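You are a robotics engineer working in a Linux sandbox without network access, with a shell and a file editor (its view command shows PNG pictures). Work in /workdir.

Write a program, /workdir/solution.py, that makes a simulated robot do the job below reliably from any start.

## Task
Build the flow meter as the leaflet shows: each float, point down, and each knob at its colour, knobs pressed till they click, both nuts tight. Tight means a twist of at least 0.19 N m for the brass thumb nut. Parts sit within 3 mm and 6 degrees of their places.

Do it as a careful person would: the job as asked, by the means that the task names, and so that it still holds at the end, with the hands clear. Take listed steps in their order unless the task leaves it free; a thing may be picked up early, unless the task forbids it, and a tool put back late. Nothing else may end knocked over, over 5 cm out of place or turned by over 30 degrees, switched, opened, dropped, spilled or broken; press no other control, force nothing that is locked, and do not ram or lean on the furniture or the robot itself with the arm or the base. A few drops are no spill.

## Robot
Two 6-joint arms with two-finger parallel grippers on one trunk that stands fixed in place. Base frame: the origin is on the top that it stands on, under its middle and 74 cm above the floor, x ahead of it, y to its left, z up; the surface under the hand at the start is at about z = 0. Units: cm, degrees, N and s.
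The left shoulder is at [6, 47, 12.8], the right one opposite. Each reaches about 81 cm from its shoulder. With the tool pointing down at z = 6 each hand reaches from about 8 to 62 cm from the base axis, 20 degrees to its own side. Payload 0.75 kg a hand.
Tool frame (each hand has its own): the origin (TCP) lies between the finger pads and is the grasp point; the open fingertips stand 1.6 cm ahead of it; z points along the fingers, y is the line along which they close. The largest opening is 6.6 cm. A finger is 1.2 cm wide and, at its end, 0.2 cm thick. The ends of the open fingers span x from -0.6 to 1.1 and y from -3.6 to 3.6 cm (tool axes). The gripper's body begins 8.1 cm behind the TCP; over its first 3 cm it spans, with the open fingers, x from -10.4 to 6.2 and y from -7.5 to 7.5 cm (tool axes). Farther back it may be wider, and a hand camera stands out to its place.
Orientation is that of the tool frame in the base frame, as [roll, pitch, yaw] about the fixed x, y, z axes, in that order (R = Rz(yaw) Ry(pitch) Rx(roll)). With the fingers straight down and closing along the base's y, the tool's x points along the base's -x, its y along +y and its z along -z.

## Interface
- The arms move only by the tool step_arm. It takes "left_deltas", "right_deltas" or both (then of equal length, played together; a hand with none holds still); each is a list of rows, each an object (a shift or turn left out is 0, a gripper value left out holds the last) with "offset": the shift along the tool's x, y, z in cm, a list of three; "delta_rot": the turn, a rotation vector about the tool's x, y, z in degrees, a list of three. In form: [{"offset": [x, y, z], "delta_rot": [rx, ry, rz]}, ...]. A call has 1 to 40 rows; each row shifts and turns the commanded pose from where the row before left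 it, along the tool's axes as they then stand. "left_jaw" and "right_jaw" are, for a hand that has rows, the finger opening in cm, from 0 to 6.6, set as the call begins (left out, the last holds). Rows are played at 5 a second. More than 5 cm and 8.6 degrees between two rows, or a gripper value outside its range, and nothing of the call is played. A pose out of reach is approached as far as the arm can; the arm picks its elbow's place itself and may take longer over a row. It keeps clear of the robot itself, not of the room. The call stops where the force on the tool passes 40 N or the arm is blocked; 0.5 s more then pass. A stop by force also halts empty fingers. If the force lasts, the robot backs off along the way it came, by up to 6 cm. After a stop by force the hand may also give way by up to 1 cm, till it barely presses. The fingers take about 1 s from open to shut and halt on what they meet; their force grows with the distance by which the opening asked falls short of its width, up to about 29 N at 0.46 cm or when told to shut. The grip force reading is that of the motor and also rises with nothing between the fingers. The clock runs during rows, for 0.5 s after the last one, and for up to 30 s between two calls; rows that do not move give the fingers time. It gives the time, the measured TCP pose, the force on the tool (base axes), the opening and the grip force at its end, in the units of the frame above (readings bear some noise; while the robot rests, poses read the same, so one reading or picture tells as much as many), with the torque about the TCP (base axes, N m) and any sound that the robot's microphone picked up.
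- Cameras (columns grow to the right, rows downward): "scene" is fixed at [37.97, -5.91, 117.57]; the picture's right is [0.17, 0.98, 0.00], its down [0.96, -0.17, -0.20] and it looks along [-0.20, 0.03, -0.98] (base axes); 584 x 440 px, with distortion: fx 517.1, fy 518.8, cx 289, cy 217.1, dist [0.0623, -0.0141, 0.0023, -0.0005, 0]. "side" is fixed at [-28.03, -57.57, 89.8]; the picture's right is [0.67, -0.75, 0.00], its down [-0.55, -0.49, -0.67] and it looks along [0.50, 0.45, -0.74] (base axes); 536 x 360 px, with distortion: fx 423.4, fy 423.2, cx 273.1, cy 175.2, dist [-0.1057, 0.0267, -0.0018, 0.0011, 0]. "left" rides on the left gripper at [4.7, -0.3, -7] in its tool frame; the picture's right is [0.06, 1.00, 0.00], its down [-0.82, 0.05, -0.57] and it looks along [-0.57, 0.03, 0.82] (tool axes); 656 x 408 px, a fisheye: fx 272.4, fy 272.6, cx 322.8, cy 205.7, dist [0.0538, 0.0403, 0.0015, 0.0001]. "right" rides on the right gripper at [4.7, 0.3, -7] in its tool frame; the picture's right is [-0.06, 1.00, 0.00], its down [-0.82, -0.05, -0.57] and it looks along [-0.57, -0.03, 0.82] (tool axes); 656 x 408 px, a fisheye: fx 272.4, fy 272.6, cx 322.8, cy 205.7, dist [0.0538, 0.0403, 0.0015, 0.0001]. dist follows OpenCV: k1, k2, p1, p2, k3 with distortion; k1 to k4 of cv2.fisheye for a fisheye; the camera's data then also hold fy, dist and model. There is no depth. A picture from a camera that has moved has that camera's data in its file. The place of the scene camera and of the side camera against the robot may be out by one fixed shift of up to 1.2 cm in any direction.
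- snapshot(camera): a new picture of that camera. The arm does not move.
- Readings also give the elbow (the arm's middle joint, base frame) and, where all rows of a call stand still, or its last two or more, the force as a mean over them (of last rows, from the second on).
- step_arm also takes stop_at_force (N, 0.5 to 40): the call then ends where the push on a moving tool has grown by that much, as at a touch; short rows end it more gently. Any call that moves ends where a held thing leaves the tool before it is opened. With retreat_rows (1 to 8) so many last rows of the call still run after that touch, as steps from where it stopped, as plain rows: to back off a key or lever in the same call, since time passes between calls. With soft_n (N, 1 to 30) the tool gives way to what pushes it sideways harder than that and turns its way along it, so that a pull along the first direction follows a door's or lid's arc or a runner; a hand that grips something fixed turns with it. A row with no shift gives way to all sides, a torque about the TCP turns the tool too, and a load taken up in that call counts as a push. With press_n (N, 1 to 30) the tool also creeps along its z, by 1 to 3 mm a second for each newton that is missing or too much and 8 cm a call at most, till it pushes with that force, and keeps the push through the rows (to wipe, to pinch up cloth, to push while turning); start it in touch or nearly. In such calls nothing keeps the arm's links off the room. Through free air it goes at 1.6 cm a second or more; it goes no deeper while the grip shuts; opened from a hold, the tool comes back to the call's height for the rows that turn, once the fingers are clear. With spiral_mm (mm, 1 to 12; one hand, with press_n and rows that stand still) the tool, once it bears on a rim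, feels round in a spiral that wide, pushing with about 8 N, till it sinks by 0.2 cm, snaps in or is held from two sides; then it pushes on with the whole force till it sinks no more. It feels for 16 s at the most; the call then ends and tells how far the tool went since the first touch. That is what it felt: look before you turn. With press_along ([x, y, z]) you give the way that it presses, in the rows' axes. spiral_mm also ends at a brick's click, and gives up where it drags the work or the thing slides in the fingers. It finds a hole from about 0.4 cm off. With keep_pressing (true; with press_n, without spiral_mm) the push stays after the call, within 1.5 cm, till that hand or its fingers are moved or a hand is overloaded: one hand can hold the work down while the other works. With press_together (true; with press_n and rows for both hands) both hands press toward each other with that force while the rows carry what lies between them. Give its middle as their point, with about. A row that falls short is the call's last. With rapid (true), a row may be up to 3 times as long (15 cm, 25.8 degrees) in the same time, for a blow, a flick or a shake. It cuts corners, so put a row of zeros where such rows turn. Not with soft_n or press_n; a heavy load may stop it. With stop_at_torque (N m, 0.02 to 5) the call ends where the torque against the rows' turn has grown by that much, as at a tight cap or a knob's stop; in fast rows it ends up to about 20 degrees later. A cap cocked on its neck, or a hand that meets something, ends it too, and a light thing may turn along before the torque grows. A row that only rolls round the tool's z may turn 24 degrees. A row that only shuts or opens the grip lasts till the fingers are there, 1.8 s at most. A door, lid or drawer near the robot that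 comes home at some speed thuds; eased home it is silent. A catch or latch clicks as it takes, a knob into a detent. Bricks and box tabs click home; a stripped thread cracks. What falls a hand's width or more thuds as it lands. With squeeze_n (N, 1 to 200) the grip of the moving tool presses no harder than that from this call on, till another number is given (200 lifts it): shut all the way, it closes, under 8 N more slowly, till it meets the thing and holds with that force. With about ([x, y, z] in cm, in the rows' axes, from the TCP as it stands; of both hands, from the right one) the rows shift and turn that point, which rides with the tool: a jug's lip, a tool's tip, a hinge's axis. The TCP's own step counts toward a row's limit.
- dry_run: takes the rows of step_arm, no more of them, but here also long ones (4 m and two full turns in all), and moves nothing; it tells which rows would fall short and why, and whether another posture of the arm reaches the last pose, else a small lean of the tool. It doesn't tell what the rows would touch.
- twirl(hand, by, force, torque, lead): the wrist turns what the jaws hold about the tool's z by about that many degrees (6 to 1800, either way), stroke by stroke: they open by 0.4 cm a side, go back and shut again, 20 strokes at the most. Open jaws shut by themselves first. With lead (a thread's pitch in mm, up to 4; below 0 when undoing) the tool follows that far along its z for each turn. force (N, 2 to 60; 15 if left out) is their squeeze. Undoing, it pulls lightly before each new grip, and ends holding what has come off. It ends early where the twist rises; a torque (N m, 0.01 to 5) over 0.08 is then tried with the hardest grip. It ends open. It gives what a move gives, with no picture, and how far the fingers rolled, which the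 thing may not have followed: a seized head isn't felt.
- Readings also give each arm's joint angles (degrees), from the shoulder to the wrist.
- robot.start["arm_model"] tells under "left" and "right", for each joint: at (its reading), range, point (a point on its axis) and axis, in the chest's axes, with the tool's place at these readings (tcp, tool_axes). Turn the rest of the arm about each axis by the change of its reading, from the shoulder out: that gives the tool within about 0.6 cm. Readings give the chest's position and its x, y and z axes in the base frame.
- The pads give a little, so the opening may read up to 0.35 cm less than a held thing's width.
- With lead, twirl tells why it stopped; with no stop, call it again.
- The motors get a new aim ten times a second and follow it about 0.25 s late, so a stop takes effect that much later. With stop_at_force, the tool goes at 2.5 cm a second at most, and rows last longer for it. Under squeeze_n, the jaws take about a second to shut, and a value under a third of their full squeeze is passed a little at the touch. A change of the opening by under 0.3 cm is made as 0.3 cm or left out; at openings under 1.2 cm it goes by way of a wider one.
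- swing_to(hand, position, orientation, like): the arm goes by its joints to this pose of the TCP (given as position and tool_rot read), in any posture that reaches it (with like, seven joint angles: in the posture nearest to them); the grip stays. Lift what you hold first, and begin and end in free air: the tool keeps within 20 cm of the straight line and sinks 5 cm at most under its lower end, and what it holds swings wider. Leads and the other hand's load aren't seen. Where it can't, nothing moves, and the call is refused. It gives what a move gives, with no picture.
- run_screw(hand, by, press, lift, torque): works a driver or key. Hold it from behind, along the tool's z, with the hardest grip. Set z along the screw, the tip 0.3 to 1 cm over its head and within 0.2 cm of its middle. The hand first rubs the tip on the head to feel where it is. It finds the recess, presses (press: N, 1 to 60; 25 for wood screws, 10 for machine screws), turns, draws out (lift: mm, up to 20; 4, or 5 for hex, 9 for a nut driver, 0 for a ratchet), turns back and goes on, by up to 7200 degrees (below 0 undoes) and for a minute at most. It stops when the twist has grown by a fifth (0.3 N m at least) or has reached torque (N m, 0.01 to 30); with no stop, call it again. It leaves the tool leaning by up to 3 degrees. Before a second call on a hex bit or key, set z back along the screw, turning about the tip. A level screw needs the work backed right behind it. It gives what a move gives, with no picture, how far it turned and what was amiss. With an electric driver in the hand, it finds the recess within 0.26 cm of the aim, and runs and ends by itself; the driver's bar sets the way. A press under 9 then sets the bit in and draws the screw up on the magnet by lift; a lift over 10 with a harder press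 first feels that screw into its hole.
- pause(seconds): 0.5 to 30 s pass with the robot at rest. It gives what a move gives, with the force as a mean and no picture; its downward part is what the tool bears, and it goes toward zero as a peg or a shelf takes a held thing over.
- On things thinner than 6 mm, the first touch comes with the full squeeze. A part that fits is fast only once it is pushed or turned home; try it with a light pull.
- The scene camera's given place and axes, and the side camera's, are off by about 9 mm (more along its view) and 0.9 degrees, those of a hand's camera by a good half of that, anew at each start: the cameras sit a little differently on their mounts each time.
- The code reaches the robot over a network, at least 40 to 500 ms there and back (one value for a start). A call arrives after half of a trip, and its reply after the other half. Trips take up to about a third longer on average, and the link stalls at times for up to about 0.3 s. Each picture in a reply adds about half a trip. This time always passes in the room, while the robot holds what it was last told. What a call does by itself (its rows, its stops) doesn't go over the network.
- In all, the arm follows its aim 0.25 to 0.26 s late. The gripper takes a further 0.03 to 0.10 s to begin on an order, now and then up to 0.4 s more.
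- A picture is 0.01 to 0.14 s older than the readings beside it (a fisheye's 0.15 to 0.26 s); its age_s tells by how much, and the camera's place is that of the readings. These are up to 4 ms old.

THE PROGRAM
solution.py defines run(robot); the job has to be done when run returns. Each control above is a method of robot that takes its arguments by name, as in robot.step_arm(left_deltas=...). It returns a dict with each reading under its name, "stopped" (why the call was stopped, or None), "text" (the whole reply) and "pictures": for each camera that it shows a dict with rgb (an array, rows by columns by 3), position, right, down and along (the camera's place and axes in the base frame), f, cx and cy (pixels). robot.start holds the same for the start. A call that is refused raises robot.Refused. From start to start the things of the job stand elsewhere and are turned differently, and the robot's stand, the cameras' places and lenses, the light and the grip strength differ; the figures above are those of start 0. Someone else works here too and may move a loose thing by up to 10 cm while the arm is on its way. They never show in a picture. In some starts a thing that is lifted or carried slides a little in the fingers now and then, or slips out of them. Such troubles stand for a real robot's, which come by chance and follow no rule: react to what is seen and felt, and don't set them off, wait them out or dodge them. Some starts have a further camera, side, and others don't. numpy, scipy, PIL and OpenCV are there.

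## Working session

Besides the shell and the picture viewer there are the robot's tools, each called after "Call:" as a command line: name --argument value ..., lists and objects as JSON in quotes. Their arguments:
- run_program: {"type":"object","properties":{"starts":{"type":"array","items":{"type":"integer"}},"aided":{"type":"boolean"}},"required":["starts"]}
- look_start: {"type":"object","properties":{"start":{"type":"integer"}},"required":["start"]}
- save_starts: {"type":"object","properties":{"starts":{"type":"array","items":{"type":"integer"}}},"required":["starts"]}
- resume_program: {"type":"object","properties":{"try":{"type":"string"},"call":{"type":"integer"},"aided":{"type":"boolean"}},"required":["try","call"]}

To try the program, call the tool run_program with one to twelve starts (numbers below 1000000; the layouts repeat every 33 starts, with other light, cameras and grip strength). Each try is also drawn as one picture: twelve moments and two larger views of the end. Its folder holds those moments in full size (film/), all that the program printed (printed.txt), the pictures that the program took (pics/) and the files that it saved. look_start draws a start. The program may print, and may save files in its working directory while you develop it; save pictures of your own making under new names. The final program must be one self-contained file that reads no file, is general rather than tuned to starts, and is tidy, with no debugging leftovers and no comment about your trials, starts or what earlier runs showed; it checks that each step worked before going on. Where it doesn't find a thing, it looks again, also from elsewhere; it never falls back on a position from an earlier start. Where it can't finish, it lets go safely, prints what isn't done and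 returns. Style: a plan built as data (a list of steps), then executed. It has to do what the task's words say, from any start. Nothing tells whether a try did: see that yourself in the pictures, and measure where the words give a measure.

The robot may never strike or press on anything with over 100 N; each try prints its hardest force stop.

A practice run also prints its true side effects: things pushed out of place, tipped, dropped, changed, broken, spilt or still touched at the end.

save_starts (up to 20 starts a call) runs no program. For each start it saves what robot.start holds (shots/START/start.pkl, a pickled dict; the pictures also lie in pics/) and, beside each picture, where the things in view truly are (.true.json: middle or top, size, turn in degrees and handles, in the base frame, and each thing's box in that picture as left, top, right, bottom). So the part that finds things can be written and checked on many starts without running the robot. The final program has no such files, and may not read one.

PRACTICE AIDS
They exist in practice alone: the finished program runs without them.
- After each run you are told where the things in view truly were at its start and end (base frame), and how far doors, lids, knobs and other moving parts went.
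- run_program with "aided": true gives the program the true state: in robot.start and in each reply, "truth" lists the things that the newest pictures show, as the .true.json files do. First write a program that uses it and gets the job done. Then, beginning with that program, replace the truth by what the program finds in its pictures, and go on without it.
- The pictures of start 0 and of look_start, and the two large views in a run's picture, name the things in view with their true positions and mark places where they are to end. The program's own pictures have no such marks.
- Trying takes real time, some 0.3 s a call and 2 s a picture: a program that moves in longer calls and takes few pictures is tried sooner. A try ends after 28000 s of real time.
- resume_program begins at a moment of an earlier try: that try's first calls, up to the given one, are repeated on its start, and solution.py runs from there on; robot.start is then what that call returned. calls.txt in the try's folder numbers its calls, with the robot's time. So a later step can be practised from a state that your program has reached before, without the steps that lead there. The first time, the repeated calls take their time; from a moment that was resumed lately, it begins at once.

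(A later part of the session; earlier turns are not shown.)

Call:
run_program --starts '[357,362,233,235,237,239,241,244]' --aided true

```text
start 357: the program ran to its end; ended at 1321 s after 692 calls; force stops 0; side effects: none; picture: runs/041_start357/film.png
truly, at the start (base frame, cm): flow tube middle [29.8, 32.8, 5.1], turned -89.0 degrees; red float middle [35.6, 23.8, 1.1], turned 143.0 degrees; outlet stopper middle [41.2, -29.3, 2.3], turned 98.0 degrees; flow tube middle [29.8, 27.3, 5.1], turned -89.0 degrees; yellow float middle [22.6, 15.0, 1.1], turned -139.0 degrees; outlet stopper middle [24.6, -14.0, 2.3], turned 74.0 degrees; flow tube middle [29.9, 21.8, 5.1], turned -89.0 degrees; blue float middle [24.0, 36.2, 1.1], turned 0.0 degrees; outlet stopper middle [39.9, -13.3, 2.3], turned 155.0 degrees; spacer sleeve middle [28.4, -20.5, 4.9], turned -83.0 degrees; spacer sleeve middle [30.5, -38.0, 4.9], turned -83.0 degrees; backing plate middle [33.3, -28.8, 5.3], turned -83.0 degrees; head bar middle [15.4, -12.3, 0.8], turned 89.0 degrees; red valve knob middle [16.3, 10.6, 0.9], turned -56.0 degrees; yellow valve knob middle [8.4, 28.6, 0.9], turned 31.0 degrees; blue valve knob middle [19.2, 30.5, 0.9], turned -85.0 degrees
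truly, at the end (base frame, cm): flow tube middle [27.0, 4.6, 6.5], turned -120.0 degrees; red float middle [35.6, 23.8, 1.1], turned 143.0 degrees; outlet stopper middle [41.2, -29.3, 2.3], turned 98.0 degrees; flow tube middle [17.6, -1.8, 2.3], turned 100.0 degrees; yellow float middle [22.6, 15.0, 1.1], turned -139.0 degrees; outlet stopper middle [24.6, -14.0, 2.3], turned 74.0 degrees; flow tube middle [27.0, 0.0, 6.5], turned -105.0 degrees; blue float middle [24.0, 36.2, 1.1], turned 0.0 degrees; outlet stopper middle [41.1, -15.2, 2.3], turned -149.0 degrees; spacer sleeve middle [27.0, -8.6, 7.7], turned -76.0 degrees; spacer sleeve middle [27.0, 8.6, 7.7], turned -35.0 degrees; backing plate middle [33.2, -28.8, 5.3], turned -83.0 degrees; head bar middle [15.4, -12.3, 0.8], turned 89.0 degrees; red valve knob middle [22.8, 4.6, 3.8], turned -72.0 degrees; yellow valve knob middle [22.8, 0.0, 3.8], turned 16.0 degrees; blue valve knob middle [22.8, -4.6, 3.8], turned -130.0 degrees
tube: the tube is not to be seen in its place
tube: the tube is not to be seen in its place
tube: the tube is not where it was
tube: no hand can take the tube to its place
tube: no hand can take the tube to its place
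tube: no hand can take the tube to its place
tube: no hand can take the tube to its place
tube: no hand can take the tube to its place
tube: no hand can take the tube to its place
FAIL 7 no hand can take the tube to its place

start 362: the program ran to its end; ended at 2536 s after 1290 calls; force stops 0; side effects: none; picture: runs/041_start362/film.png
truly, at the start (base frame, cm): flow tube middle [41.2, 37.0, 5.1], turned -91.0 degrees; red float middle [26.3, 36.0, 1.1], turned -77.0 degrees; outlet stopper middle [16.8, 4.6, 2.3], turned 24.0 degrees; flow tube middle [41.1, 31.5, 5.1], turned -91.0 degrees; yellow float middle [30.7, 26.2, 1.1], turned 96.0 degrees; outlet stopper middle [45.0, -6.8, 2.3], turned 61.0 degrees; flow tube middle [40.9, 26.0, 5.1], turned -91.0 degrees; blue float middle [25.5, 45.8, 1.1], turned -176.0 degrees; outlet stopper middle [23.4, -20.4, 2.3], turned 127.0 degrees; spacer sleeve middle [36.6, -9.3, 4.9], turned -91.0 degrees; spacer sleeve middle [36.3, -26.8, 4.9], turned -91.0 degrees; backing plate middle [40.3, -18.1, 5.3], turned -91.0 degrees; head bar middle [13.2, -27.2, 0.8], turned -8.0 degrees; red valve knob middle [17.7, 22.2, 0.9], turned -70.0 degrees; yellow valve knob middle [21.5, 27.9, 0.9], turned 169.0 degrees; blue valve knob middle [27.0, 27.9, 0.9], turned 112.0 degrees
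truly, at the end (base frame, cm): flow tube middle [32.0, 10.1, 6.5], turned -137.0 degrees; red float middle [32.0, 14.5, 3.1], turned -85.0 degrees; outlet stopper middle [16.8, 4.6, 2.3], turned 24.0 degrees; flow tube middle [31.7, 5.3, 5.0], turned -90.0 degrees; yellow float middle [32.0, 10.0, 3.1], turned 109.0 degrees; outlet stopper middle [44.8, -6.8, 2.3], turned 59.0 degrees; flow tube middle [32.0, 14.6, 6.5], turned -117.0 degrees; blue float middle [41.7, 7.8, 0.6], turned 43.0 degrees; outlet stopper middle [23.4, -20.4, 2.3], turned 127.0 degrees; spacer sleeve middle [32.0, 18.6, 7.7], turned -70.0 degrees; spacer sleeve middle [32.0, 1.4, 7.7], turned -53.0 degrees; backing plate middle [40.2, -18.2, 5.3], turned -92.0 degrees; head bar middle [13.2, -27.2, 0.8], turned -8.0 degrees; red valve knob middle [27.8, 14.6, 3.8], turned -101.0 degrees; yellow valve knob middle [27.8, 10.0, 3.8], turned -175.0 degrees; blue valve knob middle [27.8, 5.4, 3.8], turned 122.0 degrees
blue float: the blue float is not to be seen in its place
blue float: the blue float is the other way round
blue float: the blue float is not to be seen in its place
blue float: the blue float is not to be seen in its place
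blue float: no blue float is to be seen
blue float: no blue float is to be seen
blue float: no blue float is to be seen
blue float: the blue float is not to be seen in its place
blue float: the blue float is not to be seen in its place
FAIL 10 the blue float is not to be seen in its place

start 233: the program ran to its end; ended at 930 s after 574 calls; force stops 0; side effects: none; picture: runs/041_start233/film.png
truly, at the start (base frame, cm): flow tube middle [41.4, 39.6, 5.1], turned -103.0 degrees; red float middle [24.2, 38.6, 1.1], turned -45.0 degrees; outlet stopper middle [41.6, -3.5, 2.3], turned -11.0 degrees; flow tube middle [40.2, 34.2, 5.1], turned -103.0 degrees; yellow float middle [39.0, 25.4, 1.1], turned 108.0 degrees; outlet stopper middle [16.9, -23.5, 2.3], turned 6.0 degrees; flow tube middle [39.0, 28.9, 5.1], turned -103.0 degrees; blue float middle [36.3, 48.2, 1.1], turned 25.0 degrees; outlet stopper middle [34.7, -31.6, 2.3], turned -28.0 degrees; spacer sleeve middle [36.4, -7.6, 4.9], turned -81.0 degrees; spacer sleeve middle [39.3, -25.0, 4.9], turned -81.0 degrees; backing plate middle [41.6, -15.7, 5.3], turned -81.0 degrees; head bar middle [11.2, 2.3, 0.8], turned -109.0 degrees; red valve knob middle [6.0, 22.0, 0.9], turned 32.0 degrees; yellow valve knob middle [30.5, 48.5, 0.9], turned -86.0 degrees; blue valve knob middle [15.3, 34.7, 0.9], turned 114.0 degrees
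truly, at the end (base frame, cm): flow tube middle [32.0, 14.6, 6.5], turned -135.0 degrees; red float middle [32.0, 14.6, 3.1], turned -44.0 degrees; outlet stopper middle [41.6, -3.5, 2.3], turned -11.0 degrees; flow tube middle [32.5, 5.5, 4.9], turned -91.0 degrees; yellow float middle [32.0, 10.0, 3.1], turned -11.0 degrees; outlet stopper middle [16.9, -23.5, 2.3], turned 6.0 degrees; flow tube middle [32.0, 10.1, 6.5], turned -135.0 degrees; blue float middle [47.8, 3.6, 0.6], turned 179.0 degrees; outlet stopper middle [34.7, -31.6, 2.3], turned -28.0 degrees; spacer sleeve middle [32.0, 18.6, 7.7], turned -90.0 degrees; spacer sleeve middle [32.0, 1.4, 7.7], turned -53.0 degrees; backing plate middle [41.5, -15.7, 5.3], turned -82.0 degrees; head bar middle [11.2, 2.3, 0.8], turned -109.0 degrees; red valve knob middle [27.8, 14.6, 3.8], turned 32.0 degrees; yellow valve knob middle [27.8, 10.0, 3.8], turned -116.0 degrees; blue valve knob middle [27.8, 5.4, 3.8], turned 40.0 degrees
blue float: the blue float is not to be seen in its place
blue float: no hand can take the blue float to its place
blue float: no hand can take the blue float to its place
blue float: no hand can take the blue float to its place
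blue float: no hand can take the blue float to its place
blue float: no hand can take the blue float to its place
blue float: no hand can take the blue float to its place
blue float: no hand can take the blue float to its place
blue float: no hand can take the blue float to its place
FAIL 10 no hand can take the blue float to its place

start 235: the program ran to its end; ended at 799 s after 439 calls; force stops 8, the hardest at 42 N; side effects: none; picture: runs/041_start235/film.png
truly, at the start (base frame, cm): flow tube middle [41.0, 31.5, 5.1], turned -86.0 degrees; red float middle [35.6, 25.6, 2.6], turned -86.0 degrees; outlet stopper middle [29.4, 11.0, 2.9], turned 115.0 degrees; flow tube middle [41.4, 26.0, 5.1], turned -86.0 degrees; yellow float middle [24.6, 24.3, 1.1], turned -89.0 degrees; outlet stopper middle [28.1, -10.3, 2.9], turned 77.0 degrees; flow tube middle [41.7, 20.5, 5.1], turned -86.0 degrees; blue float middle [24.9, 33.8, 1.1], turned 63.0 degrees; outlet stopper middle [40.8, -44.8, 2.3], turned 40.0 degrees; spacer sleeve middle [36.4, -18.1, 4.9], turned -91.0 degrees; spacer sleeve middle [36.3, -35.7, 4.9], turned -91.0 degrees; backing plate middle [40.1, -26.9, 5.3], turned -91.0 degrees; head bar middle [11.8, -25.1, 0.8], turned 122.0 degrees; red valve knob middle [28.4, 17.6, 0.9], turned -27.0 degrees; yellow valve knob middle [34.1, 41.8, 0.9], turned 109.0 degrees; blue valve knob middle [8.5, 12.9, 0.9], turned -78.0 degrees
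truly, at the end (base frame, cm): flow tube middle [41.0, 31.5, 5.1], turned -86.0 degrees; red float middle [35.6, 25.6, 2.6], turned -86.0 degrees; outlet stopper middle [29.4, 11.0, 2.9], turned 115.0 degrees; flow tube middle [41.4, 26.0, 5.1], turned -86.0 degrees; yellow float middle [24.6, 24.3, 1.1], turned -89.0 degrees; outlet stopper middle [28.1, -10.3, 2.9], turned 77.0 degrees; flow tube middle [41.7, 20.5, 5.1], turned -86.0 degrees; blue float middle [24.9, 33.8, 1.1], turned 63.0 degrees; outlet stopper middle [40.8, -44.8, 2.3], turned 40.0 degrees; spacer sleeve middle [36.4, -18.1, 4.9], turned -91.0 degrees; spacer sleeve middle [36.3, -35.7, 4.9], turned -91.0 degrees; backing plate middle [40.1, -26.9, 5.3], turned -91.0 degrees; head bar middle [11.8, -25.1, 0.8], turned 122.0 degrees; red valve knob middle [27.8, 4.6, 3.8], turned -86.0 degrees; yellow valve knob middle [27.8, 0.0, 3.8], turned 35.0 degrees; blue valve knob middle [29.0, -3.4, 3.4], turned -89.0 degrees
blue knob: the blue knob is not where it was
blue knob: the left arm stopped: stopped in row 3 (left hand): the force on the tool passed its limit at 40 N (the readings are from after the stop); the commanded pose is now the measured one
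blue knob: the left arm stopped: stopped in row 3 (left hand): the force on the tool passed its limit at 40 N (the readings are from after the stop); the commanded pose is now the measured one
blue knob: the left arm stopped: stopped in row 2 (left hand): the force on the tool passed its limit at 42 N (the readings are from after the stop); the commanded pose is now the measured one
blue knob: the left arm stopped: stopped in row 3 (left hand): the force on the tool passed its limit at 42 N (the readings are from after the stop); the commanded pose is now the measured one
blue knob: the left arm stopped: stopped in row 3 (left hand): the force on the tool passed its limit at 40 N (the readings are from after the stop); the commanded pose is now the measured one
blue knob: the left arm stopped: stopped in row 3 (left hand): the force on the tool passed its limit at 40 N (the readings are from after the stop); the commanded pose is now the measured one
blue knob: the left arm stopped: stopped in row 3 (left hand): the force on the tool passed its limit at 41 N (the readings are from after the stop); the commanded pose is now the measured one
blue knob: the left arm stopped: stopped in row 3 (left hand): the force on the tool passed its limit at 40 N (the readings are from after the stop); the commanded pose is now the measured one
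FAIL 2 the left arm stopped: stopped in row 3 (left hand): the force on the tool passed its limit at 40 N (the readings are from after the stop); the commanded pose is now the measured one

start 237: the program ran to its end; ended at 1463 s after 881 calls; force stops 1, the hardest at 42 N; side effects: none; picture: runs/041_start237/film.png
truly, at the start (base frame, cm): flow tube middle [38.8, 29.4, 5.1], turned -76.0 degrees; red float middle [24.1, 17.2, 1.1], turned -36.0 degrees; outlet stopper middle [10.9, -2.4, 2.3], turned 40.0 degrees; flow tube middle [40.1, 24.1, 5.1], turned -76.0 degrees; yellow float middle [28.4, 10.2, 1.1], turned 81.0 degrees; outlet stopper middle [26.7, -42.0, 2.3], turned -170.0 degrees; flow tube middle [41.4, 18.7, 5.1], turned -76.0 degrees; blue float middle [27.9, 32.1, 1.1], turned -33.0 degrees; outlet stopper middle [27.2, -47.7, 2.3], turned -128.0 degrees; spacer sleeve middle [41.3, -23.0, 4.9], turned -108.0 degrees; spacer sleeve middle [35.9, -39.8, 4.9], turned -108.0 degrees; backing plate middle [42.2, -32.5, 5.3], turned -108.0 degrees; head bar middle [15.0, -13.4, 0.8], turned -75.0 degrees; red valve knob middle [17.5, 12.3, 0.9], turned 127.0 degrees; yellow valve knob middle [18.8, 16.7, 0.9], turned -99.0 degrees; blue valve knob middle [10.7, 17.0, 0.9], turned 41.0 degrees
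truly, at the end (base frame, cm): flow tube middle [32.0, -5.0, 6.5], turned -105.0 degrees; outlet stopper middle [32.0, -9.6, 12.4], turned -20.0 degrees; flow tube middle [32.0, -9.6, 6.5], turned 43.0 degrees; yellow float middle [32.0, -5.0, 3.1], turned 63.0 degrees; outlet stopper middle [32.0, -0.3, 12.4], turned -126.0 degrees; flow tube middle [32.0, -0.4, 6.5], turned -90.0 degrees; blue float middle [32.0, -9.5, 3.1], turned -72.0 degrees; outlet stopper middle [32.0, -5.0, 12.4], turned -68.0 degrees; spacer sleeve middle [32.0, -13.6, 7.7], turned -90.0 degrees; spacer sleeve middle [32.0, 3.6, 7.7], turned -53.0 degrees; backing plate middle [33.8, -5.0, 7.1], turned -90.0 degrees; head bar middle [32.0, -5.0, 12.7], turned -90.0 degrees; red valve knob middle [27.8, -0.4, 3.8], turned 112.0 degrees; yellow valve knob middle [27.8, -5.0, 3.8], turned 175.0 degrees; blue valve knob middle [27.8, -9.6, 3.8], turned 41.0 degrees; brass thumb nut middle [25.1, -61.3, 0.7], turned -44.0 degrees
yellow knob: the yellow knob is not where it was
tube: the tube is not to be seen in its place
red float: the right arm stopped: stopped in row 5 (right hand): the force on the tool passed its limit at 42 N (the readings are from after the stop); the commanded pose is now the measured one
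backing plate: injected lean

start 239: the program ran to its end; ended at 1861 s after 1040 calls; force stops 0; side effects: none; picture: runs/041_start239/film.png
truly, at the start (base frame, cm): flow tube middle [24.9, 30.5, 5.1], turned -86.0 degrees; red float middle [19.5, 24.6, 2.6], turned -86.0 degrees; outlet stopper middle [7.2, -12.9, 2.3], turned 20.0 degrees; flow tube middle [25.3, 25.1, 5.1], turned -86.0 degrees; yellow float middle [15.9, 11.6, 1.7], turned -171.0 degrees; outlet stopper middle [30.7, -9.9, 2.3], turned 56.0 degrees; flow tube middle [25.7, 19.6, 5.1], turned -86.0 degrees; blue float middle [16.3, 32.2, 1.1], turned 43.0 degrees; outlet stopper middle [22.3, -42.8, 2.3], turned -174.0 degrees; spacer sleeve middle [25.2, -17.4, 4.9], turned -82.0 degrees; spacer sleeve middle [27.6, -34.8, 4.9], turned -82.0 degrees; backing plate middle [30.1, -25.6, 5.3], turned -82.0 degrees; head bar middle [6.6, -28.5, 0.8], turned 103.0 degrees; red valve knob middle [4.8, 15.3, 0.9], turned -156.0 degrees; yellow valve knob middle [0.1, 25.7, 0.9], turned -151.0 degrees; blue valve knob middle [10.0, 28.1, 0.9], turned -164.0 degrees
truly, at the end (base frame, cm): flow tube middle [22.0, 4.6, 6.5], turned -120.0 degrees; outlet stopper middle [7.2, -12.9, 2.3], turned 20.0 degrees; flow tube middle [21.3, -5.9, 4.4], turned 110.0 degrees; outlet stopper middle [30.7, -9.9, 2.3], turned 56.0 degrees; flow tube middle [22.0, 0.0, 6.5], turned -105.0 degrees; blue float middle [18.1, 2.2, 3.0], turned -150.0 degrees; outlet stopper middle [22.3, -42.8, 2.3], turned -174.0 degrees; spacer sleeve middle [22.0, 8.6, 7.7], turned -59.0 degrees; spacer sleeve middle [22.0, -8.6, 7.7], turned -54.0 degrees; backing plate middle [30.1,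 -25.6, 5.3], turned -82.0 degrees; head bar middle [6.6, -28.5, 0.8], turned 103.0 degrees; red valve knob middle [17.8, 4.6, 3.8], turned -155.0 degrees; yellow valve knob middle [17.8, 0.0, 3.8], turned -135.0 degrees; blue valve knob middle [17.8, -4.6, 3.8], turned 91.0 degrees; brass thumb nut middle [16.3, -36.5, 0.7], turned 71.0 degrees; brass thumb nut middle [26.4, -41.0, 0.7], turned 91.0 degrees
blue float: the blue float is not to be seen in its place
blue float: no blue float is to be seen
blue float: no blue float is to be seen
blue float: no blue float is to be seen
blue float: no blue float is to be seen
blue float: no blue float is to be seen
blue float: no blue float is to be seen
blue float: no blue float is to be seen
blue float: no blue float is to be seen
FAIL 10 no blue float is to be seen

start 241: the program ran to its end; ended at 2133 s after 1099 calls; force stops 0; side effects: none; picture: runs/041_start241/film.png
truly, at the start (base frame, cm): flow tube middle [36.1, 45.7, 5.1], turned -97.0 degrees; red float middle [29.6, 40.9, 2.6], turned -97.0 degrees; outlet stopper middle [33.5, 12.2, 2.3], turned -50.0 degrees; flow tube middle [35.4, 40.2, 5.1], turned -97.0 degrees; yellow float middle [19.1, 26.1, 1.1], turned -70.0 degrees; outlet stopper middle [22.7, -33.0, 2.3], turned 175.0 degrees; flow tube middle [34.7, 34.7, 5.1], turned -97.0 degrees; blue float middle [30.3, 46.4, 2.6], turned -97.0 degrees; outlet stopper middle [18.7, -23.9, 2.3], turned -180.0 degrees; spacer sleeve middle [36.2, 0.7, 4.9], turned -101.0 degrees; spacer sleeve middle [32.7, -16.6, 4.9], turned -101.0 degrees; backing plate middle [38.2, -8.7, 5.3], turned -101.0 degrees; head bar middle [15.1, -12.9, 0.8], turned 21.0 degrees; red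 valve knob middle [10.5, 23.4, 0.9], turned -151.0 degrees; yellow valve knob middle [20.5, 48.8, 0.9], turned -3.0 degrees; blue valve knob middle [25.3, 28.5, 0.9], turned 165.0 degrees
truly, at the end (base frame, cm): flow tube middle [25.0, 14.2, 4.4], turned -166.0 degrees; red float middle [29.5, 40.9, 2.6], turned -97.0 degrees; outlet stopper middle [33.5, 12.2, 2.3], turned -50.0 degrees; flow tube middle [27.0, 15.0, 6.5], turned -124.0 degrees; yellow float middle [19.1, 26.1, 1.1], turned -70.0 degrees; outlet stopper middle [22.7, -33.0, 2.3], turned 175.0 degrees; flow tube middle [27.0, 19.6, 6.5], turned -135.0 degrees; blue float middle [30.2, 46.4, 2.6], turned -97.0 degrees; outlet stopper middle [18.7, -23.9, 2.3], turned -180.0 degrees; spacer sleeve middle [27.0, 23.6, 7.7], turned -90.0 degrees; spacer sleeve middle [27.0, 6.4, 7.7], turned -81.0 degrees; backing plate middle [38.1, -8.7, 5.3], turned -101.0 degrees; head bar middle [15.1, -12.9, 0.8], turned 21.0 degrees; red valve knob middle [22.8, 19.6, 3.8], turned -166.0 degrees; yellow valve knob middle [22.8, 15.0, 3.8], turned -18.0 degrees; blue valve knob middle [22.8, 10.4, 3.8], turned -55.0 degrees
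tube: the tube is not to be seen in its place
tube: the grip missed the tube
tube: the grip missed the tube
tube: the grip missed the tube
tube: the grip missed the tube
tube: the grip missed the tube
tube: the grip missed the tube
tube: the grip missed the tube
tube: the grip missed the tube
tube: the grip missed the tube
FAIL 7 the grip missed the tube

start 244: the program ran to its end; ended at 1669 s after 923 calls; force stops 0; side effects: none; picture: runs/041_start244/film.png
truly, at the start (base frame, cm): flow tube middle [32.1, 38.5, 5.1], turned -86.0 degrees; red float middle [26.7, 32.6, 2.6], turned -86.0 degrees; outlet stopper middle [37.0, -2.4, 2.3], turned -35.0 degrees; flow tube middle [32.5, 33.0, 5.1], turned -86.0 degrees; yellow float middle [27.1, 27.1, 2.6], turned -86.0 degrees; outlet stopper middle [15.5, -8.2, 2.3], turned -16.0 degrees; flow tube middle [32.9, 27.5, 5.1], turned -86.0 degrees; blue float middle [20.8, 46.3, 1.1], turned 131.0 degrees; outlet stopper middle [6.1, -22.1, 2.3], turned 13.0 degrees; spacer sleeve middle [28.5, -10.4, 4.9], turned -77.0 degrees; spacer sleeve middle [32.4, -27.5, 4.9], turned -77.0 degrees; backing plate middle [34.2, -18.1, 5.3], turned -77.0 degrees; head bar middle [1.8, -16.9, 0.8], turned 34.0 degrees; red valve knob middle [3.5, 25.6, 0.9], turned 34.0 degrees; yellow valve knob middle [16.9, 27.9, 0.9], turned -6.0 degrees; blue valve knob middle [10.3, 36.5, 0.9], turned -30.0 degrees
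truly, at the end (base frame, cm): flow tube middle [25.3, 4.4, 4.4], turned 22.0 degrees; red float middle [26.5, 32.7, 2.6], turned -86.0 degrees; outlet stopper middle [37.0, -2.4, 2.3], turned -35.0 degrees; flow tube middle [27.0, 9.6, 6.5], turned -113.0 degrees; yellow float middle [26.9, 27.2, 2.6], turned -86.0 degrees; outlet stopper middle [15.5, -8.2, 2.3], turned -16.0 degrees; flow tube middle [10.9, -2.8, 1.0], turned -21.0 degrees; blue float middle [20.8, 46.3, 1.1], turned 131.0 degrees; outlet stopper middle [6.1, -22.1, 2.3], turned 13.0 degrees; spacer sleeve middle [27.0, 13.6, 7.7], turned -85.0 degrees; spacer sleeve middle [27.0, -3.6, 7.7], turned -57.0 degrees; backing plate middle [34.2, -18.1, 5.3], turned -77.0 degrees; head bar middle [1.8, -16.9, 0.8], turned 34.0 degrees; red valve knob middle [22.8, 9.6, 3.8], turned 35.0 degrees; yellow valve knob middle [22.8, 5.0, 3.8], turned -35.0 degrees; blue valve knob middle [22.8, 0.4, 3.8], turned -106.0 degrees
tube: the tube is not to be seen in its place
tube: the grip missed the tube
tube: the grip missed the tube
tube: the grip missed the tube
tube: something is in the left hand's way
tube: something is in the left hand's way
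tube: something is in the left hand's way
tube: something is in the left hand's way
tube: something is in the left hand's way
tube: the tube is not to be seen in its place
tube: the tube is not where it was
FAIL 7 the tube is not where it was
```

```bash
cd /workdir && ls && ls src && wc -l src/*.py && ls runs | tail -20
```

```text
__pycache__
build.py
core.py
devlib.py
lib0.py
lib1.py
pics
runs
shots
solution.py
src
start0
tmp
10_geometry.py
20_arm.py
25_view.py
30_space.py
35_shapes.py
40_models.py
45_fit.py
50_search.py
52_finder.py
55_calibration.py
60_bench.py
65_survey.py
70_grips.py
80_skills.py
90_plan.py
95_run.py
   114 src/10_geometry.py
   192 src/20_arm.py
    91 src/25_view.py
   165 src/30_space.py
   175 src/35_shapes.py
    66 src/40_models.py
   139 src/45_fit.py
   153 src/50_search.py
    99 src/52_finder.py
    73 src/55_calibration.py
    88 src/60_bench.py
   134 src/65_survey.py
   169 src/70_grips.py
   470 src/80_skills.py
    53 src/90_plan.py
   161 src/95_run.py
  2342 total
039_start354
039_start355
039_start356
039_start357
039_start358
039_start359
039_start360
039_start361
039_start362
039_start363
039_start364
039_start365
041_start233
041_start235
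041_start237
041_start239
041_start241
041_start244
041_start357
041_start362
```

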